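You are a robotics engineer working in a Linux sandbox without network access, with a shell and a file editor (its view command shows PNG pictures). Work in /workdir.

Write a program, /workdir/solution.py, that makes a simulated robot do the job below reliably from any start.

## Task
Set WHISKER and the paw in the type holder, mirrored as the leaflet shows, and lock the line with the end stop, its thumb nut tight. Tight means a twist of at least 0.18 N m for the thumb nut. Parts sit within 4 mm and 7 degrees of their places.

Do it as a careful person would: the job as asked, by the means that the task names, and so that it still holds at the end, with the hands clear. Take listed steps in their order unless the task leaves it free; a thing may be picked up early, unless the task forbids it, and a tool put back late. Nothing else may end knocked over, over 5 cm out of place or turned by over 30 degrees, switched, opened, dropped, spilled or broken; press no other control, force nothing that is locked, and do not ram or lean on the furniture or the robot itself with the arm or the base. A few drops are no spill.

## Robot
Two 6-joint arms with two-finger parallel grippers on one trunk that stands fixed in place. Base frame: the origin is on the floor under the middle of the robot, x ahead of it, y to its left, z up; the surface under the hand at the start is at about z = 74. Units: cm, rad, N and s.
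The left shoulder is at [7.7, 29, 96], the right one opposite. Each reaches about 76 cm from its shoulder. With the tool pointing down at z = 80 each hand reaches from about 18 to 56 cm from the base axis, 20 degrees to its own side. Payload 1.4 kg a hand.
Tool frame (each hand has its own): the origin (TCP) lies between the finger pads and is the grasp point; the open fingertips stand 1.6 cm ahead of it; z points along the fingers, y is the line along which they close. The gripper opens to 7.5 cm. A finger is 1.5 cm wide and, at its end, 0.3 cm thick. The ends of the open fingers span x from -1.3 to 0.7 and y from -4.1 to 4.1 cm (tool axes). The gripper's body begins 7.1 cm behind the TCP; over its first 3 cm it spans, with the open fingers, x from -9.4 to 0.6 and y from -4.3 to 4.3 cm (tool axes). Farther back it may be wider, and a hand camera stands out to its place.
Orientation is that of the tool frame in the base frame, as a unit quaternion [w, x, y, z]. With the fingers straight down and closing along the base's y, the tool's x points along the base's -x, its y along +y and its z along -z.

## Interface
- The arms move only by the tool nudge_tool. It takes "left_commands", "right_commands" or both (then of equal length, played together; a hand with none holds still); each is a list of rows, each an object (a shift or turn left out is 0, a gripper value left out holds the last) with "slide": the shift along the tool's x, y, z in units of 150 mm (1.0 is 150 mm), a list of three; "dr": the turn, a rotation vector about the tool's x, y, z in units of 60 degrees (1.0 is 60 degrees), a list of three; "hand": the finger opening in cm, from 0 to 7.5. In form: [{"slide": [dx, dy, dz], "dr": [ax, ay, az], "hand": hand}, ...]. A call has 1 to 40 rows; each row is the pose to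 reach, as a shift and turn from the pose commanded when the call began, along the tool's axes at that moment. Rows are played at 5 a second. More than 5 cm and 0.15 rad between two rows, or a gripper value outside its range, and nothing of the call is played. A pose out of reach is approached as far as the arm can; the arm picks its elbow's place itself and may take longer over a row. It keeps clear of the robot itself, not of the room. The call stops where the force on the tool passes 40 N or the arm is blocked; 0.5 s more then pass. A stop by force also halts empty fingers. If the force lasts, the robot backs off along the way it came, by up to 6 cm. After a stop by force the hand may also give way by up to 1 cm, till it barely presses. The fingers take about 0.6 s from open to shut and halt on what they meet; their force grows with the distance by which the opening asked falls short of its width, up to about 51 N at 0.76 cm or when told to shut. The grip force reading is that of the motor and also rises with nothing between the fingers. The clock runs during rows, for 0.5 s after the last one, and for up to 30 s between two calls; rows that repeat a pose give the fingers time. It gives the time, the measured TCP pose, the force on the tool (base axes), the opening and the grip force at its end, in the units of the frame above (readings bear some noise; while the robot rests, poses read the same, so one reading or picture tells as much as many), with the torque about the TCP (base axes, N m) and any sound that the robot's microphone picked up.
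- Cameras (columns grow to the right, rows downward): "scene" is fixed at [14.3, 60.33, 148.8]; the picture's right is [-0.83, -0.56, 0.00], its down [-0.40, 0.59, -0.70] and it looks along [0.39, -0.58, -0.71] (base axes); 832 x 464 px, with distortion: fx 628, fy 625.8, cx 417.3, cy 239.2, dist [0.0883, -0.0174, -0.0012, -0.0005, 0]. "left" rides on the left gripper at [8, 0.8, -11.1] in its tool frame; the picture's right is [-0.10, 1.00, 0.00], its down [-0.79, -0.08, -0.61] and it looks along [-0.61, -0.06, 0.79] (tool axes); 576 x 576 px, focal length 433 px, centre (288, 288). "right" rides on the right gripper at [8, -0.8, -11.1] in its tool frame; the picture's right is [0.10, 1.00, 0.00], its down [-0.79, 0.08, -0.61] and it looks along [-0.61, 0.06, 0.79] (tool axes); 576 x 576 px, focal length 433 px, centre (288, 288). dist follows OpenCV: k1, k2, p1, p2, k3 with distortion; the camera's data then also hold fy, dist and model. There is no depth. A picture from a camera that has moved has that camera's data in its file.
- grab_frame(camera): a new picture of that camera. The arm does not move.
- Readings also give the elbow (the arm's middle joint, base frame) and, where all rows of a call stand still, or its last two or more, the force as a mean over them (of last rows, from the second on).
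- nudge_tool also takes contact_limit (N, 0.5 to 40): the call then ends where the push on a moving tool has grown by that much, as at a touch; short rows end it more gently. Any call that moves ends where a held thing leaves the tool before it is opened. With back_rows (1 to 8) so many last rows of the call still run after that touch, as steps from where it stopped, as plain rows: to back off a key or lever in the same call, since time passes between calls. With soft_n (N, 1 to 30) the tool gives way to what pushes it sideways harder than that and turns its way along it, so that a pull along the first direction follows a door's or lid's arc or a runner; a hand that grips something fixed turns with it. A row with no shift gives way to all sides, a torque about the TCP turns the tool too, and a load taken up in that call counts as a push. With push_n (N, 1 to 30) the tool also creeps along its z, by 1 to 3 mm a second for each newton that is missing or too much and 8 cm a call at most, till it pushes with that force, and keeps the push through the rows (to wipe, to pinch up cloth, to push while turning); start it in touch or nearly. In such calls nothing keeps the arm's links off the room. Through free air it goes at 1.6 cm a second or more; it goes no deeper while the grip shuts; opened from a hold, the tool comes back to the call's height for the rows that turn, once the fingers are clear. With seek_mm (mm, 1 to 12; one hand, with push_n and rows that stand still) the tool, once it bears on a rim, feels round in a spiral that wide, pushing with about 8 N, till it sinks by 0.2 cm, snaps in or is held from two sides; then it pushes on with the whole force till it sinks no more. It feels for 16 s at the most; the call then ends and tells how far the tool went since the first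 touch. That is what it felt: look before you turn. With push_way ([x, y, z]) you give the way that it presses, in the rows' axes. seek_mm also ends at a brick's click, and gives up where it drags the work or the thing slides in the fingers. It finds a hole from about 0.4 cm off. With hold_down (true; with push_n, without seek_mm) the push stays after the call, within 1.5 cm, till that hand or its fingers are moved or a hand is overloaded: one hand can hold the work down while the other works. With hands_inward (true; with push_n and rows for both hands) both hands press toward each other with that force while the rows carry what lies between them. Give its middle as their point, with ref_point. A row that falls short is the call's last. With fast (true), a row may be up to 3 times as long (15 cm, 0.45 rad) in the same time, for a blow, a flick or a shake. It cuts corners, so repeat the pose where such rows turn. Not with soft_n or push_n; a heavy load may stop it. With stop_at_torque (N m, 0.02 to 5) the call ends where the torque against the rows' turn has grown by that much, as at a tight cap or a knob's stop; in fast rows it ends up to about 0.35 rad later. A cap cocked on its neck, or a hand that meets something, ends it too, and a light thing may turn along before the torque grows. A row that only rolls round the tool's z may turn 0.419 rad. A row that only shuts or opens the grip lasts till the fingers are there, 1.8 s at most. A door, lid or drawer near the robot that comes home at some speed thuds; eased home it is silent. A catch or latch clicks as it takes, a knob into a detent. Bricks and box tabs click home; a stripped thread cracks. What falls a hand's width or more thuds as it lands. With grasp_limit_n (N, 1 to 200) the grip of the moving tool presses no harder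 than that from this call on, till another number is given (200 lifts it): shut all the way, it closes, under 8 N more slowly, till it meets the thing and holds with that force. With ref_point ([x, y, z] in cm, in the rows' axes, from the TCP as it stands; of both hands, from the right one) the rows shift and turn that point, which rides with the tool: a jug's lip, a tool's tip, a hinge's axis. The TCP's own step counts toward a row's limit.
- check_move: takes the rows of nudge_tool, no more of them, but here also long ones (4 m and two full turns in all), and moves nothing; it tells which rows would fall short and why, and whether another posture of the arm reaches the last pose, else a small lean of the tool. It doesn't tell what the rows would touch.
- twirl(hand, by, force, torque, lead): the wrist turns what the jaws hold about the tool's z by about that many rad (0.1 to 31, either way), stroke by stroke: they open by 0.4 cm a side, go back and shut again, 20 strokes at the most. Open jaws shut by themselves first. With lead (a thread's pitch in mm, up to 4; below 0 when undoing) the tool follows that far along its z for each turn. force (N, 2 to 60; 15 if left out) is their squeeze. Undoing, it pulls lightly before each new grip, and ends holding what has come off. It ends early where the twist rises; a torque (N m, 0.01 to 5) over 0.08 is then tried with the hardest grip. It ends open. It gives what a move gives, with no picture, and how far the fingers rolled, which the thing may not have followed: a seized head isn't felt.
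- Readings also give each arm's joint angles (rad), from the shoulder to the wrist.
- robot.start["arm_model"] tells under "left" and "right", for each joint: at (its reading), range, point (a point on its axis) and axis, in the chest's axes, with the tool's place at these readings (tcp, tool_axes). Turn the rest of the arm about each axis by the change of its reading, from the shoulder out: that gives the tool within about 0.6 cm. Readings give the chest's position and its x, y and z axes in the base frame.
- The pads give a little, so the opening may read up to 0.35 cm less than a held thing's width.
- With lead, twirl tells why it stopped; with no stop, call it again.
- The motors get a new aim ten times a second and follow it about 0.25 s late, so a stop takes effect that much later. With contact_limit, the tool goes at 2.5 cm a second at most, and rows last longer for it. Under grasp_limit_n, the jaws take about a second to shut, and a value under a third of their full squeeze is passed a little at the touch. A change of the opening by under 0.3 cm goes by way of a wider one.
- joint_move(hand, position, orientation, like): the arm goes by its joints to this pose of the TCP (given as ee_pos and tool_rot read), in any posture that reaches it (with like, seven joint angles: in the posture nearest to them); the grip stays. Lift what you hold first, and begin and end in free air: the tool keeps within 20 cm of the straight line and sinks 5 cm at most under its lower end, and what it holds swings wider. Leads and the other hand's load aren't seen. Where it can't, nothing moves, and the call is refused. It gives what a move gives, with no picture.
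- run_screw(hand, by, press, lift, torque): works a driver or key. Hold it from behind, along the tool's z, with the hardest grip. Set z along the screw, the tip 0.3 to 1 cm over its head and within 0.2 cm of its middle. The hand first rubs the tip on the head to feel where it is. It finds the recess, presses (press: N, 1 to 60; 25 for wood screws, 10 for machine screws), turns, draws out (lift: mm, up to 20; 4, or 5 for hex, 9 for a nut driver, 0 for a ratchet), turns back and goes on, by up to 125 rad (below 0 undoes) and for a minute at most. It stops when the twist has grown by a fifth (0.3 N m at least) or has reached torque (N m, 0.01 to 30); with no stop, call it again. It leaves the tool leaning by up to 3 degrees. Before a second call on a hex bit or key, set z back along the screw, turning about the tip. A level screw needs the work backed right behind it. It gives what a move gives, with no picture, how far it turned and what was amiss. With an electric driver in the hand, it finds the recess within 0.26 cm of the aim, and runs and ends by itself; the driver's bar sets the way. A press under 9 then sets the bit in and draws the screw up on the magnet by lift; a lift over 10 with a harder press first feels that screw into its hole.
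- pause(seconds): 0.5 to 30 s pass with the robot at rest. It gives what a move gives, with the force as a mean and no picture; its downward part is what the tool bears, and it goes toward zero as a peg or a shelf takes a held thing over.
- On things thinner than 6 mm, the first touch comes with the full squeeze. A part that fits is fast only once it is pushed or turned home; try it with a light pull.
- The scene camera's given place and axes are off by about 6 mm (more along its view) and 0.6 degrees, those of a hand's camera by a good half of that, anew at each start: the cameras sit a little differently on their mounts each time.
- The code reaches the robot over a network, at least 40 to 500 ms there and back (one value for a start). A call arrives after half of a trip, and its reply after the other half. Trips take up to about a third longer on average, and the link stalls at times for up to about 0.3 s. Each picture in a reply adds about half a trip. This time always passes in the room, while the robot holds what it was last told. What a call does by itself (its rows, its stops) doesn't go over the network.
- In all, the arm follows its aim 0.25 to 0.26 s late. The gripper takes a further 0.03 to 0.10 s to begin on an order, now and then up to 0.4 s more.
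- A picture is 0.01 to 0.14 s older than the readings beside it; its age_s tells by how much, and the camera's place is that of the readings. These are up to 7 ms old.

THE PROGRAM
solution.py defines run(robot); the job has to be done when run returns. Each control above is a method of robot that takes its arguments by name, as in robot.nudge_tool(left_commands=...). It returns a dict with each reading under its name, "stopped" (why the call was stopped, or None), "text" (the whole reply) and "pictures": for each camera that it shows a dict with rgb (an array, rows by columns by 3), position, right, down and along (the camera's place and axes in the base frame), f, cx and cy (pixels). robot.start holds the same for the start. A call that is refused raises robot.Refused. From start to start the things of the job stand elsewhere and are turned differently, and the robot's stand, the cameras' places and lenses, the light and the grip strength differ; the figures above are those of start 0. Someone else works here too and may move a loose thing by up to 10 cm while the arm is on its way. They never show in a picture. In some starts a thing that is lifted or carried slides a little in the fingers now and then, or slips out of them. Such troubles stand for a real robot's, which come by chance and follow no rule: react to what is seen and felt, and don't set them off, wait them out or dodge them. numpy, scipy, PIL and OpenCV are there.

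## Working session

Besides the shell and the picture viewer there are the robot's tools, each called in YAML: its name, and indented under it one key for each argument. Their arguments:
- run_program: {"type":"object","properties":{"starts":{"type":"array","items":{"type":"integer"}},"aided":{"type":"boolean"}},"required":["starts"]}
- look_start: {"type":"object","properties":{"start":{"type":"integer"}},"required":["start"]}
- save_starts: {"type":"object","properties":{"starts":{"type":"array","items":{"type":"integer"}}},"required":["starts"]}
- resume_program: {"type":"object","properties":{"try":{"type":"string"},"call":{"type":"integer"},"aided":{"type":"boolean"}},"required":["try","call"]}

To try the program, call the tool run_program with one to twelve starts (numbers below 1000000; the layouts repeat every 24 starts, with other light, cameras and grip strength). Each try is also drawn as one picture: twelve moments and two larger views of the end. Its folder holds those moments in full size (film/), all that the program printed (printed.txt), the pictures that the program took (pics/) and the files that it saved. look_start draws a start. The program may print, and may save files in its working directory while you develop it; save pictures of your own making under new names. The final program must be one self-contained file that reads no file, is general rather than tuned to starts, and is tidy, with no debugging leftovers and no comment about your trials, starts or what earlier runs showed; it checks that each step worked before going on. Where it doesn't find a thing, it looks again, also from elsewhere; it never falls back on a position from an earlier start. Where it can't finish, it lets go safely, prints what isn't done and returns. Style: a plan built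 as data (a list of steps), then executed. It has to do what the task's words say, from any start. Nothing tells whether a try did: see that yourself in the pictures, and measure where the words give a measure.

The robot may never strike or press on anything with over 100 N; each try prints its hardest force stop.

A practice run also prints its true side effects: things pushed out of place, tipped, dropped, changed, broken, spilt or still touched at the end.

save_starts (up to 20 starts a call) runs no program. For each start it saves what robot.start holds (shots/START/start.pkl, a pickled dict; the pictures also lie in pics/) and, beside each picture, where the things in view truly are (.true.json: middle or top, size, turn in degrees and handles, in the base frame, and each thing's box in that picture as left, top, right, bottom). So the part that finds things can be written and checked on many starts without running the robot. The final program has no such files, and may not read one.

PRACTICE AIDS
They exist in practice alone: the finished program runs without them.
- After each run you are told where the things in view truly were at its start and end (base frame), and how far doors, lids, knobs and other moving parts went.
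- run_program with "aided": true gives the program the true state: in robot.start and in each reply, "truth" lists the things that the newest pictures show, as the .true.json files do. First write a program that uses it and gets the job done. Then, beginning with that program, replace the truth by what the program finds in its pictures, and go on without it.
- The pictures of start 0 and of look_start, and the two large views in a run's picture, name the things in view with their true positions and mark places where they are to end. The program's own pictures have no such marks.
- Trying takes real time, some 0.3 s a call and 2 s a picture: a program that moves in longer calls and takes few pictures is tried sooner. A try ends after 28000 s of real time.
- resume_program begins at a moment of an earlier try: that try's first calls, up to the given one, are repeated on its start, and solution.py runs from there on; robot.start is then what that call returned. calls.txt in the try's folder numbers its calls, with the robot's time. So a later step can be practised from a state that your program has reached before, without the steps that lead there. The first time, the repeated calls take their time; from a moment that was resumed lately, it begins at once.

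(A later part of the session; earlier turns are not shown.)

```bash
cd /workdir; ls; ls src tools runs | tail -80; wc -l src/*.py
```

```text
exp
pics
runs
shots
solution.py
src
start0
tools
view
041_start68
041_start69
041_start70
041_start71
041_start72
042_start67
043_start72
044_start73
044_start74
044_start75
044_start76
044_start77
044_start78
044_start79
044_start80
044_start81
044_start82

src:
a_base.py
b_things.py
c_view.py
d_arm.py
e_find.py
f_bench.py
g_plan.py
h_hold.py
i_tow.py
j_nut.py
k_job.py
z_dev.py

tools:
body.py
build.py
cached.py
calib0.py
calls.py
cases.py
dev.py
dims.py
drops.py
ed.py
errs.py
ffit.py
gfit.py
hfit.py
hfit2.py
kin.py
kin2.py
mats.pkl
mkcache.py
mont.py
one.py
pfit.py
picks.py
replay.py
rerun.py
rs.py
show.py
slips.py
summ.py
sv.py
t_bias.py
t_cal.py
t_ease.py
t_end.py
t_fallen.py
t_glide.py
t_hold.py
t_label.py
t_parts.py
t_plan.py
t_print.py
t_rel.py
t_res.py
t_right.py
t_spot.py
t_stop.py
t_sure.py
   172 src/a_base.py
   118 src/b_things.py
   204 src/c_view.py
   297 src/d_arm.py
   274 src/e_find.py
   320 src/f_bench.py
   269 src/g_plan.py
   273 src/h_hold.py
    44 src/i_tow.py
    95 src/j_nut.py
   178 src/k_job.py
    84 src/z_dev.py
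  2328 total
```

```bash
cd /workdir; cat src/k_job.py src/f_bench.py
```

```text
# ---------------------------------------------------------------------------------- the job

TRIES = 9


class Job:
    """The steps of the job, and how to get back to a safe state when one goes wrong."""

    def __init__(self, robot):
        self.bench = Bench(robot)
        self.planner = Planner(self.bench)
        self.turner = NutTurner(self.bench, self.bench.parts["thumb nut"])
        self.hold = None
        self.done = set() #D

    def survey(self):
        if self.bench.mat is None:
            self.bench.get_to_know()
        for part in self.bench.missing:
            self.bench.search(part)

    def move(self, part, course=None):
        """Pick the part up and bring it over its place (True), or else put it down where it is handier."""
        grasp, part.pose, goal, final = self.planner.righting(part) if part.fallen else self.planner.route(part, course)
        self.hold = Hold(self.bench, part, grasp)
        self.hold.pick()
        if final:
            self.hold.approach(goal)
        else:
            self.hold.put(goal)
        return final

    def fetch(self, name, height=0.0):
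        """Bring the holder within easy reach, and the part over its place in it. None if it stands there."""
        bench, part = self.bench, self.bench.parts[name]
        for _ in range(12):
            SNAP(self,'fetch '+name) #D
            for other in bench.missing:
                bench.search(other)
            fallen = [other for other in bench.missing if other.fallen]
            if fallen:
                self.move(fallen[0])
                continue
            aloft = bench.aloft(part, part.pose)
            if aloft and bench.in_place([part], height):
                bench.fitted[part] = shift(z=height) @ part.place
                return None
            plan = None if aloft else self.planner.course()
            if plan is None:
                if self.move(part):
                    return self.hold
            elif plan[2]:
                self.move(plan[2][0], plan[1])
            else:
                tow(bench, *plan[:2])
        raise Setback(f"the {name} couldn't be brought to its place")

    def set_type(self, name):
        """Lower the type into the channel a little behind the line, and slide it up to it."""
        fitted = self.bench.fitted
        hold = self.fetch(name)
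        if hold is None:
            return
        start = min([0] + [(place - part.place)[0, 3] for part, place in fitted.items()]) - LEAD
        hold.line_up([start, 0, 3.0], 0.35)
        hold.enter(start, RAIL_TOP, [0.25, 0.12, 0.3])
        hold.seat(start)
        for beyond in (0.7, 1.3, 1.9):
            if hold.held is None:
                hold.take()
                hold.see_holder()
            hold.push(beyond + 0.08 * len(fitted))
            hold.let_go()
            gap = max(hold.check_set(), 0)
            if gap < (0.2 if name == "paw" else 0.4):
                break
        if gap > (0.4 if name == "paw" else 1.0):
            raise Setback(f"the {name} doesn't close up to the line")
        fitted[hold.part] = shift(-gap) @ hold.part.place
        for part, place in fitted.items():
            place[0, 3] = max(place[0, 3], part.place[0, 3] - gap)

    def set_on_stud(self, name, height):
        hold = self.fetch(name, height)
        if hold is None:
            return
        hold.line_up([0, 0, STUD_TOP + 1.7 - hold.place[2, 3]], 0.35)
        hold.enter(0, STUD_TOP, [0.2, 0.2, 0.3])
        hold.seat(0, height)
        hold.let_go()
        if abs(hold.check_set(height)) > 0.35:
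            raise Setback(f"the {name} isn't on the stud")
        self.bench.fitted[hold.part] = shift(z=height) @ hold.part.place

    def tighten(self):
        self.turner.screw_home()

    def inspect(self):
        bench = self.bench
        bench.active.grip(OPEN)
        right = bench.in_place(bench.parts.values())
        for part in bench.parts.values():
            if part not in right:
                raise Setback(f"the {part.name} doesn't show in its place")

    def empty_hand(self):
        """Raise the working hand clear, and put down what it holds."""
        bench, hold, arm = self.bench, self.hold, self.bench.active
        if arm is None:
            return
        arm.relax()
        if hold is not None:
            self.planner.mishaps[hold.grasp.kind] += 1
        if hold is not None and hold.held is not None:
            hold.part.lose(hold.pose)
            if not hold.gripping or hold.on_stud:
                hold.held = None
        if hold is None or not hold.gripping:
            arm.loosen(0.8)
        for _ in range(2):
            if arm.pose[2, 3] < TABLE + HOVER + 1.5:
                arm.move(arm.above(TABLE + HOVER + 3 - arm.pose[2, 3]))
        arm.anchor()
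        if hold is not None and hold.gripping:
            bench.find_holder(arm)
            hold.put(self.planner.resting_spot(hold.part, hold.grasp), look=False)
        else:
            self.hold = None
            arm.grip(OPEN)
            if bench.mat is not None:
                bench.find_holder()

    def attempt(self, step):
        """Do a step of the plan, starting afresh after each setback. False if it can't be done."""
        what, action, *details = step
        if what in self.done: return True #D
        failed = False
        for _ in range(TRIES):
            SNAP(self,what) #D
            try:
                if failed:
                    self.empty_hand()
                action(self, *details)
                self.done.add(what) #D
                return True
            except Exception as trouble:
                print(f"{what}: {trouble}")
                TROUBLE(trouble) #D
                failed = True
        return False

    def leave(self, failed):
        """Take the hands away, empty."""
        for action in [self.empty_hand] * 2 * failed + [lambda arm=arm: self.bench.park(arm) for arm in self.bench.arms]:
            try:
                action()
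            except Exception as trouble:
                print(f"leaving the bench: {trouble}")


PLAN = [("look the bench over", Job.survey),
        *[(f"set the {name} type", Job.set_type, name) for name in FACES],
        ("set the end stop over the stud", Job.set_on_stud, "end stop", 0.0),
        ("put the thumb nut on the stud", Job.set_on_stud, "thumb nut", THREAD),
        ("tighten the thumb nut", Job.tighten),
        ("check the line", Job.inspect)]


def run(robot):
    job = Job(robot)
    undone = list(itertools.dropwhile(job.attempt, PLAN))
    job.leave(bool(undone))
    for what, *_ in undone:
        print("not done:", what)
    if not undone:
        print("done: the line is set and locked")


# ---------------------------------------------------------------------------------- the bench

LEAFLET_GAP, LEAFLET_LEAN = 5.0, 25 * DEG
HOVER = 6.0


class Bench:
    """What is known of the work place, and the moves and looks that keep it up to date."""

    def __init__(self, robot):
        self.calibration = Calibration()
        self.arms = [Arm(robot, hand, self.calibration) for hand in HANDS]
        self.parts = make_parts()
        self.fitted = {}
        self.mat = None
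        self.active = self.last_view = None

    @property
    def holder(self):
        return self.calibration.holder

    @property
    def area(self):
        return self.mat + [-5, 5.5, -9, 9]

    @property
    def landmark(self):
        """The shape of the holder with the parts that are in it."""
        shape = HOLDER
        for part, place in self.fitted.items():
            shape = shape.joined(part.shape, place)
        return shape

    @property
    def missing(self):
        """The parts that are not in the holder yet."""
        return [part for part in self.parts.values() if part not in self.fitted]

    def aloft(self, part, pose):
        """Whether a part in this pose lies on the holder or against it, rather than flat on the bench."""
        high = part.floor(pose) > TABLE + 0.7 or np.abs(pose[2, :3]).max() < 0.99
        return high and self.from_holder(carry(pose, part.shape.middle)) < 1

    def loose(self, but=None):
        return [(part.shape, part.pose) for part in self.missing if part.pose is not None and part is not but]

    def before_leaflet(self, points):
        """How far these points stay in front of the leaflet that leans back behind the mat."""
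        foot = (58.0 if self.mat is None else self.mat[1]) + LEAFLET_GAP
        return np.min(foot + (points[:, 2] - TABLE) * np.tan(LEAFLET_LEAN) - points[:, 0])

    def room(self, pose, opening, things):
        """The least distance of the hand in this pose from the things, the bench, the leaflet and the trunk."""
        fingers = carry(pose, np.vstack(both_fingers(FINGER_POINTS, opening)))
        body = carry(pose, BODY_POINTS)
        least = min(self.before_leaflet(fingers), self.before_leaflet(body) - 1, body[:, 2].min() - TABLE - 0.3,
                    2 * (fingers[:, 2].min() - TABLE), from_trunk(pose))
        for points, margin in ((fingers, 0), (body, 0.8)):
            points = points[points[:, 2] < TABLE + STUD_TOP + 1.5]
            for shape, place in things if len(points) else ():
                if apart(place, pose) < 22:
                    least = min(least, shape.distance(carry(inverse(place), points)) - margin)
        return least

    def overhang(self, pose):
        """How far the hand in this pose hangs low over what lies to the sides of the mat."""
        body = carry(pose, BODY_POINTS)
        ys = body[body[:, 2] < TABLE + 3, 1]
        return np.max([self.mat[2] - 4 - ys, ys - self.mat[3] - 4], initial=0)

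    def travel(self, arm, pose, opening=None):
        """Bring the hand to this pose over all that stands on the bench, with the other one out of the way."""
        if self.active is not arm:
            self.park(self.arms[1 - self.arms.index(arm)])
            self.active = arm
        self.fly(arm, pose, opening)

    def fly(self, arm, pose, opening=None):
        floor = min(pose[2, 3], TABLE + HOVER + 2.8)
        if arm.pose[2, 3] < floor - 1.5 and apart(arm.pose, pose) > 2:
            arm.move(arm.above(floor - arm.pose[2, 3]))
        path = arm.line(arm.reach(pose))
        for i, q in enumerate(path[:-1]):
            tool = self.calibration.tool(arm.hand, q - arm.droop)
            points = carry(tool, np.vstack([BODY_POINTS, *both_fingers(FINGER_LINE, OPEN)]))
            back = max(0, 1.5 - self.before_leaflet(points))
            up = max(0, floor - tool[2, 3], floor - 3 - points[:, 2].min())
            safer = arm.solve(shift(-back, 0, up) @ tool, 0.02)
            path[i] = q if safer is None else safer + arm.droop
        if not arm.play(path, opening):
            raise Setback(f"the {arm.hand} arm was stopped on its way")

    def park(self, arm):
        pose = shift(22, 40 * arm.side, 98) @ pointing(0.5 * arm.side, 0)
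        if apart(arm.pose, pose) > 4:
            self.fly(arm, pose)

    def outlook(self, arm, point, distance, heading=None, tilts=(0, 15, 30, 42)):
        """A pose from which the arm's camera has this point well in view, or None."""
        if heading is None:
            heading = arm.bearing(point)
        for farther, tilt in itertools.product((0, 6, 12, 20), tilts):
            spot = carry(arm.eye, np.array([0, -0.34, 0.94]) * (distance + farther))
            pose = shift(*point) @ pointing(heading, tilt * DEG) @ shift(*-spot)
            clear = pose[2, 3] > TABLE + HOVER + 2 and self.room(pose, OPEN, []) > 2
            if clear and arm.solve(pose, 0.15) is not None:
                return pose
        return None

    def gaze(self, arm, *wishes):
        pose = self.outlook(arm, *wishes)
        if pose is None:
            return None
        self.travel(arm, pose)
        return arm.look()

    def views_of(self, point):
        """Near pictures of a point from the front and from as far round it as the arms get."""
        arms, views = sorted(self.arms, key=lambda arm: np.hypot(*(point - arm.shoulder)[:2])), []
        for headings in ([2.3, 2.0, 1.7, 1.4, 1.1, 0.8], [0], [-2.3, -2.0, -1.7, -1.4, -1.1, -0.8]):
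            for heading, arm in itertools.product(headings, arms):
                view = self.gaze(arm, point, 20, heading, (25, 12, 38))
                if view is not None:
                    views.append(view)
                    break
        return views

    def nearest_arm(self, point):
        return min(self.arms, key=lambda arm: np.hypot(*(point - arm.shoulder)[:2]))

    def lookouts(self, near):
        """Points all over the work place, the nearest to this one first."""
        x0, x1, y0, y1 = self.area
        points = box(np.linspace(x0 + 7, x1 - 7, 3), np.linspace(y0 + 9, y1 - 9, 3), (TABLE,))
        return sorted(points, key=lambda point: np.linalg.norm(point - near))

    def from_holder(self, point):
        """How far a point on the bench is from the holder's plate; below 0 under it."""
        return np.max(np.abs(carry(inverse(self.holder), point)[:2]) - HOLDER.corners.max(0)[:2])

    def off_mat(self, point):
        return max(0, *(self.mat[::2] - point[:2]), *(point[:2] - self.mat[1::2]))

    def spot_holder(self, view, others=()):
        """The holder's fit in this picture, wherever it lies, or None. The calibration learns from it."""
        fit = fit_holder(view, self.holder, self.landmark, others)
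        if fit.merit < 0.75:
            guess = guess_holder(view, self.area)
            if abs(wrap(yaw_of(guess) - yaw_of(self.holder))) > np.pi / 2:
                guess = guess @ turn(z=np.pi)
            rivals = [fit_holder(view, pose, self.landmark, others) for pose in (fit.pose, guess)]
            fit = max([fit] + [rival for rival in rivals if rival.shown > 0.25], key=lambda fit: fit.merit)
        seen = inverse(view.pose) @ fit.pose
        x, y = fit.pose[:2, 3]
        likely = self.area[0] < x < self.area[1] and self.area[2] < y < self.area[3] and (
            fit.merit > 0.66 or apart(fit.pose, self.holder) < 3)
        if not (fit.sure and likely and self.calibration.see_holder(view, fit)):
            print('   no holder %.2f %.2f %.2f'%(fit.support,fit.marks,fit.shown)) #D
            return None
        view.arm.aim_view(view)
        fit.pose = view.pose @ seen
        return fit

    def find_holder(self, arm=None, x=0.0, swing=0.0):
        """Look for the holder: where it was (at this x on it, from this side), then from other sides, then all over."""
        middle = carry(self.holder, HOLDER.middle + [x, 0, 0])
        arm = arm or self.nearest_arm(middle)
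        looks = [(middle, 25, side) for side in (swing, 0.7, -0.7)] + [(point, 34, 0) for point in self.lookouts(middle)]
        for point, distance, side in looks:
            self.last_view = self.gaze(arm, point, distance, arm.bearing(point) + side)
            fit = self.last_view and self.spot_holder(self.last_view)
            if fit is not None:
                self.take_stock([self.last_view])
                return fit
        raise Setback("the holder wasn't found")

    def measure(self, view, holder, part, guesses, known=True):
        """The best fit of a part on the holder from these guesses, which are poses in the holder's frame."""
        others = HOLDER
        for other, pose in self.fitted.items():
            others = others if other is part else others.joined(other.shape, pose)
        spread = [0.15, 0.06, 0.1, 0.02, 0.02, 0.02 if part.alike else 1e-4]
        fits = [view.fit(part.shape, holder.pose @ guess, spread, [(others, holder.pose)], reach=5) for guess in guesses]
        for fit in fits if part.glyph is not None or not known else ():
            on_stud = np.linalg.norm(offset(fit.pose, holder.pose @ part.place)[[0, 1, 5]]) < 0.5
            fit.support *= max(likeness(view, part, fit.pose, on_stud), 0) ** 0.5
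        return max(fits, key=lambda fit: fit.support)

    def in_place(self, parts, height=0.0):
        """Look at the holder; gives those of the parts that stand in their places, at this height."""
        found = []
        for swing in (0, 0.8, -0.8):
            rest = [part for part in parts if part not in found]
            if not rest:
                break
            holder = self.find_holder(x=0.6 * np.mean([part.place[0, 3] for part in rest]), swing=swing)
            for part in rest:
                place = shift(z=height) @ part.place
                fit = self.measure(self.last_view, holder, part, [shift(x) @ place for x in (0, -0.3, -0.6)])
                off = offset(inverse(holder.pose) @ fit.pose, place)
                print('  END',part.name,'%.2f'%fit.support,off[:3],off[3:]/DEG) #D
                if fit.support > 0.4 and np.abs(off[:3]).max() < 0.38 and np.abs(off[3:]).max() < 7 * DEG:
                    found.append(part)
        return found

    def get_to_know(self):
        """Look the bench over, find the mat and the holder, and calibrate both arms on the holder."""
        views = []
        for arm, y in zip(self.arms[::-1], (-6, 28)):
            own = [self.gaze(arm, (x, y, TABLE), 36, 0) for x in (32, 48, 63)]
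            arm.find_fingers(own)
            views += own
        mat = find_mat(views)
        sights = [(view, fit_holder(view, guess_holder(view, mat))) for view in views]
        view, fit = max(sights, key=lambda sight: sight[1].merit * min(sight[1].shown, 0.7))
        if not fit.sure:
            raise Setback("the holder wasn't found")
        self.mat = mat
        self.calibration.loosen_holder(10, 1, fit.pose)
        sights = [(view, self.spot_holder(view))]
        for arm in self.arms:
            for heading, distance, *tilts in ((-60, 25), (0, 30), (0, 24, (33,)), (60, 25)):
                middle = carry(self.holder, HOLDER.middle)
                view = self.gaze(arm, middle, distance, arm.bearing(middle) + heading * DEG, *tilts)
                if view is not None:
                    sights.append((view, self.spot_holder(view)))
                    views.append(view)
        vote = 0
        for view, fit in sights:
            if fit is not None:
                vote += fit.merit - fit_holder(view, fit.pose @ turn(z=np.pi), doubt=0.3).merit
        if vote < 0:
            self.calibration.state[-1] += np.pi
        for view in views:
            view.arm.aim_view(view)
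        self.mat = find_mat(views)
        self.take_stock(views)
        print('vote',round(vote,2),'mat',self.mat,'missing',[n for n,p in self.parts.items() if p.pose is None]) #D

    def take_stock(self, views):
        """Note each missing part where these pictures show it best. Gives where they show upright parts."""
        best, spots = {part: -1 for part in self.missing if part.pose is None}, []
        for view in views if best else ():
            for part, fit in find_parts(view, self.area, self.parts):
                merit = fit.support - 0.01 * np.linalg.norm(fit.pose[:3, 3] - view.pose[:3, 3])
                if self.from_holder(fit.pose[:3, 3]) > 0:
                    spots.append(fit.pose)
                    if merit > best.get(part, 1):
                        best[part], part.pose = merit, levelled(fit.pose)
        return spots

    def strays(self, view, part, upright):
        """The spots where this picture has something of the part's colour that is none of the upright parts."""
        known = upright + [pose for _, pose in self.loose()]
        view = copy.copy(view)
        view.free = view.free.copy()
        for other, place in self.fitted.items():
            view.cover(carry(self.holder @ place, other.shape.corners), 6)
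        spots = [spot for spot in patches(view, self.area, colour_of(part), 2.0) if self.from_holder(spot) > 0.5]
        spots += [spot for spot in patches(view, self.area, colour_of(part), 5.0) if self.from_holder(spot) < 1]
        return [spot for spot in spots if self.before_leaflet(spot[None]) > 0
                and all(apart(shift(*spot), pose) > 1.3 for pose in known)]

    def study(self, part, spot):
        """Look at what lies at this spot from several sides. If it is the part, note how it lies."""
        near = self.from_holder(spot)
        heights = [1] if near > 0 else [3.2, 4.2, 2.2]
        views, least = self.views_of(spot + [0, 0, heights[0]]), 0.62
        for height in heights if views else ():
            fit = fit_fallen(views, part, spot + [0, 0, height], [(self.landmark, self.holder)] * bool(near < 4))
            print('  study',part.name,spot,height,len(views),'%.2f %.2f'%(fit.support,fit.shown),'lean %.0f'%(lean_of(fit.pose)/DEG),carry(fit.pose,part.shape.middle)) #D
            if fit.support > least and fit.shown > 0.7:
                part.pose, least = fit.pose, fit.support
            if least > 0.75:
                return

    def search_holder(self, part, x=0.0, swing=0.0):
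        """Look whether a missing part stands in the holder's channel, on its stud or elsewhere on it."""
        holder = self.find_holder(x=x, swing=swing)
        view, guesses = self.last_view, [shift(z=z) @ part.place for z in (0, THREAD)]
        if part.pose is None:
            for spot in box(np.arange(-8, 9, 2.0), (-2, 0, 2), (PLATE, RAIL_TOP)):
                guesses += [inverse(holder.pose) @ pose for _, pose in rough_poses(view, carry(holder.pose, spot), [part])]
            fit = self.measure(view, holder, part, guesses, known=False)
            print('  on holder',part.name,'%.2f'%fit.support,to_vector(inverse(holder.pose)@fit.pose)) #D
            if fit.support > 0.58 and self.from_holder(fit.pose[:3, 3]) < 0:
                part.pose = levelled(fit.pose, fit.pose[2, 3])

    def search(self, part):
        """Look for a missing part: first about where it was lost, then all over, then from other sides.
        One that was lost may have fallen over."""
        if part.pose is not None:
            return
        near = carry(self.holder, HOLDER.middle) if part.lost is None else part.lost
        rounds = [[(point, 28, swing)] for swing in (0, 0.9) for point in self.lookouts(near)]
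        if part.lost is not None:
            rounds.insert(0, [(near + [x, 0, 0], 33, 0) for x in (-5, 7)])
            if self.from_holder(near) < 3:
                self.search_holder(part, 0.6 * carry(inverse(self.holder), near)[0])
        studied = []
        for count, looks in enumerate(rounds):
            strays = []
            for point, distance, swing in looks:
                arm = self.nearest_arm(point)
                view = part.pose is None and self.gaze(arm, point, distance, arm.bearing(point) + swing * arm.side)
                if view:
                    strays += self.strays(view, part, self.take_stock([view]))
            for spot in sorted(strays, key=lambda spot: np.linalg.norm(spot - near) + 3 * self.off_mat(spot)):
                likely = np.linalg.norm(spot - near) + 3 * self.off_mat(spot) < 22 + 2 * count
                if part.pose is None and part.lost is not None and likely and all(
                        np.linalg.norm(spot - other) > 2 for other in studied):
                    studied.append(spot)
                    self.study(part, spot)
        for x, swing in ((-4, 0.8), (4, -0.8)):
            if part.pose is None:
                self.search_holder(part, x, swing)
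        if part.pose is None:
            raise Setback(f"the {part.name} wasn't found")
```

```bash
cd /workdir; cat src/h_hold.py src/j_nut.py src/i_tow.py
```

```text
# ---------------------------------------------------------------------------------- handling a part

class Hold:
    """A part in a hand, from when it is picked up until it is let go."""

    def __init__(self, bench, part, grasp):
        self.bench, self.part, self.grasp, self.arm = bench, part, grasp, grasp.arm
        self.held = self.holder = self.place = None

    @property
    def gripping(self):
        return self.held is not None and self.arm.opening > 0.7

    @property
    def on_stud(self):
        """Whether the part in the hand has the stud in its hole."""
        if self.holder is None or self.part.glyph is not None:
            return False
        off = offset(inverse(self.holder.pose) @ self.pose, self.place)
        return np.hypot(*off[:2]) < 0.6 and off[2] < STUD_TOP - self.place[2, 3] - 0.3

    @property
    def tips(self):
        """How far the fingertips are above the part's underside."""
        return carry(inverse(self.held.pose), FINGER_LINE)[:, 2].min()

    @property
    def pose(self):
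        return self.arm.pose @ self.held.pose

    def find(self, radius, known=True):
        """Take a picture and find the loose part near where it is thought to be. Unless it is known to
        stand there, see that it is that part and which way it faces."""
        part, view = self.part, self.arm.look()
        others = [(self.bench.landmark, self.bench.holder)] if self.bench.from_holder(part.pose[:3, 3]) < 1 else []
        yaws = [0] if part.alike == 0 or known else np.arange(-15, 16, 5) * DEG
        flips = [0, np.pi] if part.alike == 1 and not known else [0]
        fit = Fit(part.pose)
        for up in radius * np.array([0, 0.4, -0.4, 0.8, -0.8]):
            guess = view.scan(part.shape, [shift(z=up) @ part.pose @ turn(z=yaw) for yaw in yaws], around(radius))
            for yaw in flips:
                rival = fit_part(view, part, guess @ turn(z=yaw), others, 0.15 + 0.15 * radius, known)
                fit = rival if rival.support > fit.support + 0.06 * abs(up) else fit
            if fit.support > 0.75:
                break
        d=to_vector(inverse(part.pose)@fit.pose); print('  near',part.name,'%.2f %.2f'%(fit.support,fit.shown),d[:3],'%.1f'%(d[5]/DEG),'z %.2f'%fit.pose[2,3]) #D
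        if fit.support < (0.45 if others and known else 0.6) or fit.shown < 0.3:
            part.lose(part.pose)
            self.bench.take_stock([view])
            raise Setback(f"the {part.name} isn't where it was")
        turned = np.linalg.norm(offset(fit.pose, part.pose)[3:])
        part.pose = settled(fit.pose)
        if turned > 0.5:
            raise Setback(f"the {part.name} faces another way")

    def come_down(self):
        """Bring the open fingers to rest round the part, rising again where one lands on top of it."""
        arm, part, grasp = self.arm, self.part, self.grasp
        arm.ease(shift(z=1.9) @ part.pose @ grasp.pose, grasp.width + 2.4, pace=1.0)
        self.find(0.5)
        goal = part.pose @ grasp.pose
        for slack in np.linspace(0.15, 0.42, 10) * (1 if grasp.final else 1.4):
            arm.ease(goal, grasp.width + 1.2)
            print('  down',(arm.pose - goal)[:3, 3],'q2 %.2f'%arm.joints[2]) #D
            if np.abs(offset(arm.pose, goal)[:3]).max() < slack:
                arm.play([arm.aim])
                if np.abs(offset(arm.pose, goal)[:3]).max() < slack + 0.1:
                    return
            elif offset(arm.pose, goal)[2] > 1.0:
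                arm.ease(shift(z=1.9) @ goal, grasp.width + 2.4)
        raise Setback(f"the hand doesn't come to rest at the {part.name}")

    def take(self):
        """Come down on the part and grip it."""
        arm, part, grasp = self.arm, self.part, self.grasp
        self.come_down()
        miss = (inverse(arm.pose) @ part.pose @ grasp.pose)[:3, 3] * [1, 0, 1]
        arm.grip(0, 20)
        if not (min(part.size[:2]) if grasp.skew else grasp.width) - 0.45 < arm.opening < grasp.width + 0.25:
            raise Setback(f"the fingers missed the {part.name}")
        held = shift(*miss) @ inverse(grasp.pose)
        if grasp.skew:
            view = arm.look()
            up, middle = part.pose[2, :3], shift(*part.shape.middle)
            fits = [view.fit(part.shape, arm.pose @ held @ middle @ turn(*share * grasp.skew * up) @ inverse(middle),
                             np.r_[0.3 - 0.1 * up ** 2, 0.02 + 0.08 * up ** 2], reach=18) for share in np.linspace(0, 1, 4)]
            print('  skew',arm.opening,[round(f.support,2) for f in fits]) #D
            held = inverse(arm.pose) @ max(fits, key=lambda fit: fit.support).pose
        self.held, self.holder = Fit(held, cov=np.diag(self.play()) ** 2), None

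    def pick(self):
        arm, part = self.arm, self.part
        aloft = self.bench.aloft(part, part.pose)
        self.bench.travel(arm, self.grasp.hovering(part.pose), OPEN)
        self.find(0.9 if aloft else 2.0, aloft or part.fallen)
        self.take()
        arm.ease(arm.above(1.5), pace=0.6)
        arm.move(arm.above(HOVER - 1.5))
        self.see_part(arm.look())
        print('  ',self.dbg) #D

    def play(self):
        """How far the part may lie off in the fingers: it can slide on the pads and turn about their normal."""
        across = np.abs(self.grasp.pose[:3, 1])
        return np.r_[0.25 - 0.2 * across, 0.008 + 0.04 * across] * [1, 1, 1, 1, 1, 1 if self.part.alike else 0.01]

    def see_part(self, view, others=()):
        """Check how the part lies between the fingers. Among other things, whose edges may be taken for its
        own, it counts as moved only if the picture is clear about that."""
        shape, tool = self.part.shape, view.pose @ inverse(self.arm.eye)
        guess = tool @ self.held.pose
        fit = view.fit(shape, guess, self.play(), others, reach=14)
        if fit.support < 0.7:
            wide = view.fit(shape, guess, self.play() * [2, 2, 2, 4, 4, 4], others, reach=28)
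            wide = view.fit(shape, wide.pose, self.play(), others)
            fit = wide if wide.support > fit.support + 0.08 else fit
        d=to_vector(inverse(tool@self.held.pose)@fit.pose); self.dbg='hold %.2f %.2f %s %.1f'%(fit.support,fit.shown,d[:3],np.linalg.norm(d[3:])/DEG) #D
        if fit.support < 0.5 or not self.gripping:
            print(self.dbg,self.arm.opening) #D
            raise Setback(f"the {self.part.name} isn't in the hand as it should be")
        moved = np.linalg.norm(offset(fit.pose, guess)[:3])
        if others and moved > 0.25:
            unmoved = view.fit(shape, guess, self.play() / 4, others, reach=2)
            self.dbg+=' UNMOVED %.2f'%unmoved.support #D
            fit = unmoved if unmoved.support > max(0.45, fit.support - 0.05 - 0.15 * moved) else fit
        fit.pose = inverse(tool) @ fit.pose
        self.held = self.held.follow(fit, shape, self.play() / 10)

    def follow_holder(self, view, others, doubt):
        """The holder's fit near its last one. It can slide but not rise, so a jump in height has to be clear."""
        last, shape = self.holder.pose, self.bench.landmark
        fit = fit_holder(view, last, shape, others, doubt)
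        if abs(fit.pose[2, 3] - last[2, 3]) > 0.25:
            level = fit_holder(view, last, shape, others, doubt, rise=0.1)
            print('   JUMP',fit.pose[:3,3]-last[:3,3],'%.2f'%fit.merit,level.pose[:3,3]-last[:3,3],'%.2f'%level.merit) #D
            fit = level if level.merit > fit.merit - 0.1 else fit
        return fit

    def see_holder(self, drift=0.03):
        """Take a picture of the part over the holder. Gives its shift and turn from its place."""
        bench, view = self.bench, self.arm.look()
        self.see_part(view, [(bench.landmark, self.holder.pose)] if self.holder else [])
        others = [(self.part.shape, self.pose)]
        fit = self.holder and self.follow_holder(view, others, 0.25 + drift)
        d=to_vector(inverse(self.holder.pose)@fit.pose) if fit else np.zeros(6) #D
        anew = None
        if not (fit and fit.sure and fit.merit > self.holder.merit - 0.15):
            if fit: print('   refit %.2f %.2f'%(fit.support,fit.marks)) #D
            anew = bench.spot_holder(view, others)
            if anew is None and not (fit and fit.merit > max(0.42, self.holder.merit - 0.22)):
                raise Setback("the holder isn't where it was")
        self.holder = anew or self.holder.follow(fit, HOLDER, [drift, drift, 0.03, 0.004, 0.004, drift / 7])
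        off = offset(inverse(self.holder.pose) @ self.pose, self.place)
        print('  ',self.dbg,'| holder %.2f %.1f'%(self.holder.support,self.holder.marks),d[:3],'| at',off[:3],(off[3:]/DEG).round(1),TRUE(self.part,off)) #D
        return off

    def over(self, x, y, z):
        """The tool's pose that has the part so far from its place, along the holder's axes."""
        holder = self.bench.holder if self.holder is None else self.holder.pose
        return holder @ shift(x, y, z) @ self.place @ inverse(self.held.pose)

    def approach(self, place):
        """Bring the part over its place, following the holder if it was moved."""
        self.place = place
        if self.part.glyph is not None and self.tips < 0.7:
            raise Setback(f"the {self.part.name} is gripped too low to go between the rails")
        for _ in range(3):
            self.holder = None
            self.bench.travel(self.arm, self.over(0, 0, HOVER - place[2, 3]))
            if np.hypot(*self.see_holder()[:2]) < 2.5:
                return
        raise Setback(f"the {self.part.name} doesn't get over its place")

    def line_up(self, goal, slack):
        for _ in range(4):
            self.arm.ease(self.over(*goal), pace=0.8)
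            off = self.see_holder()
            if np.all(np.abs(off[:3] - goal) < slack) and np.abs(off[3:]).max() < 1.5 * DEG:
                return

    def circle(self, x, y, z):
        """Press the part on what it rests on and lead it round in a widening spiral, for it to drop in."""
        spiral = np.linspace(0.1, 0.55, 60) * np.exp(np.linspace(0, 7j * np.pi, 60))
        self.arm.glide([self.arm.reach(self.over(x + w.real, y + w.imag, z)) for w in spiral])

    def enter(self, x, rim, slack):
        """Line the part up over this rim and bring it past it. While it rests on the rim, steer it over,
        then feel for the opening; if that fails, begin again a little to each side."""
        height = rim - self.place[2, 3]
        for aside in (0, -0.25, 0.25):
            goal = aim = np.array([x + aside, 0])
            self.line_up([*goal, height + 0.7], slack)
            for count in range(4):
                if count == 3:
                    aim = goal
                    self.circle(*aim, height - 0.85)
                self.arm.ease(self.over(*aim, height - 0.85), pace=0.25, free=False)
                off = self.see_holder(0.08)
                miss = off[:2] - goal
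                if off[2] < height - 0.42:
                    if np.all(np.abs(off[:2] - [x, 0]) < np.add(slack[:2], 0.45)):
                        return
                    break
                aim = aim - np.clip(1.3 * miss, -0.25, 0.25)
            self.arm.ease(self.arm.above(height + 0.8 - off[2]), free=False)
        raise Setback(f"the {self.part.name} doesn't go in")

    def seat(self, x, height=0.0):
        """Lower the part at x till it rests at this height or the fingertips rest on the rails."""
        height = max(height, RAIL_TOP - self.place[2, 3] - self.tips)
        for depth in (0.2, 0.7, 1.2):
            self.arm.ease(self.over(x, 0, height - depth), pace=0.25, free=False)
            if self.see_holder(0.1)[2] < height + 0.3:
                return
        raise Setback(f"the {self.part.name} sticks on its way down")

    def push(self, beyond):
        """Slide the type along the channel, aiming so far beyond its place."""
        self.arm.ease(self.over(beyond, 0, -0.1), pace=0.25, free=False)
        self.see_holder(0.2)

    def let_go(self):
        arm = self.arm
        self.part.pose = settled(self.pose)
        arm.loosen(1.0)
        self.held = None
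        arm.relax()
        arm.ease(arm.above(1.8), pace=0.6)
        arm.move(arm.above(3.5), OPEN)

    def put(self, spot, look=True):
        """Put the part down on the mat."""
        arm = self.arm
        self.bench.travel(arm, shift(z=HOVER) @ spot @ inverse(self.held.pose))
        if look:
            self.see_part(arm.look())
        goal = spot @ inverse(self.held.pose)
        arm.ease(shift(z=1.3) @ goal, pace=1.0)
        for depth in (0.6, 1.2, 1.8, 2.4):
            arm.ease(shift(z=-depth) @ goal, pace=0.3, free=False)
            print('  put',depth,(arm.pose-goal)[:3,3]) #D
            if arm.pose[2, 3] > goal[2, 3] - depth + 0.3:
                break
        arm.ease(arm.pose, free=False)
        self.let_go()
        self.find(1.0)

    def check_set(self, height=0.0):
        """Check that the part that was let go stands in the holder at this height. Gives the gap before it."""
        bench, part = self.bench, self.part
        left = inverse(self.holder.pose) @ part.pose
        bench.calibration.loosen_holder(0.3, 0.03, self.holder.pose)
        view = self.arm.look()
        holder = bench.spot_holder(view, [(part.shape, part.pose)])
        if holder is None:
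            holder = bench.find_holder()
            view = bench.last_view
        place = shift(z=height) @ self.place
        guesses = [shift(left[0, 3] - place[0, 3] + x) @ place for x in (0, -0.3, 0.3, -0.6)]
        fit = bench.measure(view, holder, part, guesses)
        other = bench.measure(view, holder, part, [left])
        fit = other if other.support > fit.support + 0.15 else fit
        off = offset(inverse(holder.pose) @ fit.pose, place)
        print('  SET',part.name,'%.2f %.2f'%(fit.support,holder.support),off[:3],off[3:]/DEG,TRUE(part,off+[0,0,height,0,0,0])) #D
        if fit.support < 0.42:
            part.lose(part.pose)
            raise Setback(f"the {part.name} doesn't show where it was let go")
        part.pose = levelled(fit.pose, fit.pose[2, 3])
        if np.abs(off[1:3]).max() > 0.35 or np.abs(off[3:]).max() > 6 * DEG:
            raise Setback(f"the {part.name} doesn't stand in its place")
        return -off[0]


# ---------------------------------------------------------------------------------- turning the nut

ROLL = 1.85
TWIST_AIM, TWIST_LEAST = 0.34, 0.27


class NutTurner:
    """Runs the nut down its stud with a light grip, and turns it the last bit and tightens it
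    with the hardest one, pressing the holder down so that it doesn't turn along."""

    def __init__(self, bench, part):
        self.bench, self.part = bench, part
        self.turned, self.tight = 0.0, False
        self.arm = self.nut = self.home = self.rolls = None

    def tool(self, roll, up=0.0):
        x, y, z = self.nut
        return flat(x, y, self.arm.bearing(self.nut) + roll, z + up) @ shift(z=0.75 + TIP) @ pointing(0, 0)

    def path(self, rolls, up=0.0):
        return [self.arm.reach(self.tool(roll, up)) for roll in rolls]

    def begin(self):
        """Bring the nearer hand over the nut and find the longest stroke that it can make there."""
        bench = self.bench
        holder = bench.find_holder()
        self.home = self.nut = (holder.pose @ bench.fitted[self.part])[:3, 3]
        self.arm = bench.nearest_arm(self.nut)
        rolls = np.linspace(ROLL, -ROLL, 26)
        labels, count = ndimage.label([self.arm.solve(self.tool(roll, 3), 0.12) is not None for roll in rolls])
        if count == 0:
            raise Setback("no arm can turn the thumb nut")
        self.rolls = rolls[labels == np.bincount(labels[labels > 0]).argmax()]
        bench.travel(self.arm, self.tool(self.rolls[0], 3.5), OPEN)
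        self.see()
        self.home = self.nut
        self.arm.ease(self.tool(self.rolls[0], 2), 4.6, pace=0.8)

    def see(self):
        view = self.arm.look()
        fit = fit_part(view, self.part, view.scan(self.part.shape, [shift(*self.nut)], around(1.5)), known=True)
        print('  nut %.2f'%fit.support,fit.pose[:3,3]-self.nut,fit.pose[:3,3]-self.home,TRUTH('thumb nut','type holder')) #D
        if fit.support < 0.55:
            raise Setback("the thumb nut isn't where it was")
        self.nut = fit.pose[:3, 3]

    def grip(self, force):
        self.arm.grip(0, force)
        if abs(self.arm.opening - self.part.size[0]) > 0.3:
            raise Setback("the fingers missed the thumb nut")

    def spin(self):
        """One light stroke; gives its last roll. It draws the holder back, which creeps under the strokes."""
        self.grip(12)
        self.nut = self.nut + np.clip(self.home - self.nut, -0.4, 0.4) * [1, 1, 0]
        if self.arm.glide(self.path(self.rolls)):
            self.nut = np.r_[self.arm.pose[:2, 3], self.nut[2]]
        return self.rolls[-1]

    def tighten(self):
        """One short stroke with the hardest grip, step by step till the nut is tight; gives its last roll."""
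        arm, firm = self.arm, 0
        self.grip(200)
        arm.glide([arm.pressing(arm.reach(self.tool(self.rolls[0])), force) for force in (4, 8, 12)])
        for roll in self.rolls[1:14]:
            arm.glide([arm.pressing(arm.reach(self.tool(roll)), 12)])
            twist = STIFFNESS[5] * abs(arm.aim[5] - arm.joints[5])
            print('    twist %.2f'%twist,arm.reading[arm.hand+'_wrist_torque'],arm.reading[arm.hand+'_wrist_force'],arm.opening) #D
            firm += twist > TWIST_LEAST
            self.tight = twist > TWIST_AIM or firm == 3
            if self.tight or arm.reading["stopped"]:
                break
        arm.relax()
        return roll

    def screw_home(self):
        self.begin()
        arm, whole = self.arm, 2 * np.pi * THREAD / PITCH
        while self.turned < whole + 8 * np.pi:
            self.see()
            arm.ease(self.tool(self.rolls[0]))
            roll = self.spin() if self.turned + np.ptp(self.rolls) < whole else self.tighten()
            self.turned += self.rolls[0] - roll
            height = 0 if self.tight else THREAD * max(1 - self.turned / whole, 0)
            self.bench.fitted[self.part] = shift(z=height) @ self.part.place
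            arm.grip(4.6)
            if self.tight:
                arm.move(arm.above(5))
                return
            back = np.linspace(roll, self.rolls[0], int(4 * (self.rolls[0] - roll)) + 2)
            arm.glide(self.path(back[:1], 1) + self.path(back, 2), vigour=1.6)
        self.turned -= 4 * np.pi
        raise Setback("the thumb nut doesn't get tight")


# ---------------------------------------------------------------------------------- towing the holder

def tow(bench, arm, course):
    """Pinch the holder's stud and draw it through these poses."""
    studs = np.array([carry(pose, [STUD_X, 0, 0]) for pose in course])
    way = np.r_[0, np.cumsum(np.linalg.norm(np.diff(studs, axis=0), axis=1))]
    studs = np.array([np.interp(np.linspace(0, way[-1], int(way[-1] / 0.7) + 2), way, c) for c in studs.T]).T

    def tool(stud, tilt):
        return flat(*stud[:2], arm.bearing(stud), stud[2]) @ pinch(tilt * DEG, 3.0)

    def effort(tilt):
        postures = [arm.solve(tool(stud, tilt)) for stud in [studs[0] + [0, 0, 4], *studs[::3], studs[-1] + [0, 0, 6]]]
        return np.inf if any(q is None for q in postures) else (tilt / 25) ** 2 + max(map(stretch, postures))

    tilt = min((0, 15, 25, 35, 42), key=effort)
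    bench.travel(arm, shift(z=4) @ tool(studs[0], tilt), OPEN)
    for height in (1.6, 0):
        holder = bench.spot_holder(arm.look())
        if holder is None or apart(holder.pose, course[0]) > 1.5:
            raise Setback("the holder isn't where it was")
        studs += carry(holder.pose, [STUD_X, 0, 0]) - studs[0]
        arm.ease(shift(z=height) @ tool(studs[0], tilt), 3.0, pace=0.8)
    arm.grip(0, 12)
    print('  tow tilt',tilt,'opening',arm.opening,(arm.pose-tool(studs[0],tilt))[:3,3]) #D
    if abs(arm.opening - 0.55) > 0.3:
        raise Setback("the fingers missed the holder's stud")
    bench.calibration.loosen_holder(5, 0.5, course[-1])
    if not arm.glide([arm.reach(tool(stud, tilt)) for stud in studs[1:]]):
        raise Setback("the holder's stud slipped from the fingers")
    aim = studs[-1]
    for _ in range(2):
        aim = aim + np.clip(tool(studs[-1], tilt)[:3, 3] - arm.pose[:3, 3], -1.5, 1.5) * [1, 1, 0]
        arm.glide([arm.reach(tool(aim, tilt))])
    print('  towed',arm.opening,(arm.pose-tool(studs[-1],tilt))[:3,3]) #D
    arm.ease(arm.pose, free=False)
    arm.loosen(0.5)
    arm.ease(arm.above(2))
    arm.move(arm.above(3))
    arm.grip(OPEN)
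    bench.find_holder()
    print('  holder off plan',to_vector(inverse(course[-1])@bench.holder)[[0,1,5]]) #D
```

```bash
cd /workdir; ls runs/044_start74 | head -20; grep -n "" runs/044_start74/out.txt | awk -F: '$1>0' | grep -n -E "@(5[89]|6[0-9]|7[0-9])[0-9]" | head -5; wc runs/044_start74/out.txt
```

```text
calls.txt
film
film.png
fits.pkl
log.pkl
out.txt
pics
printed.txt
snaps.pkl
solution.py
268:268:@604 put the thumb nut on the stud t=1270
269:269:@604 fetch thumb nut t=1270
284:284:@623 put the thumb nut on the stud t=1313
285:285:@629 fetch thumb nut t=1318
297:297:@695 put the thumb nut on the stud t=1522
  353  4295 22065 runs/044_start74/out.txt
```

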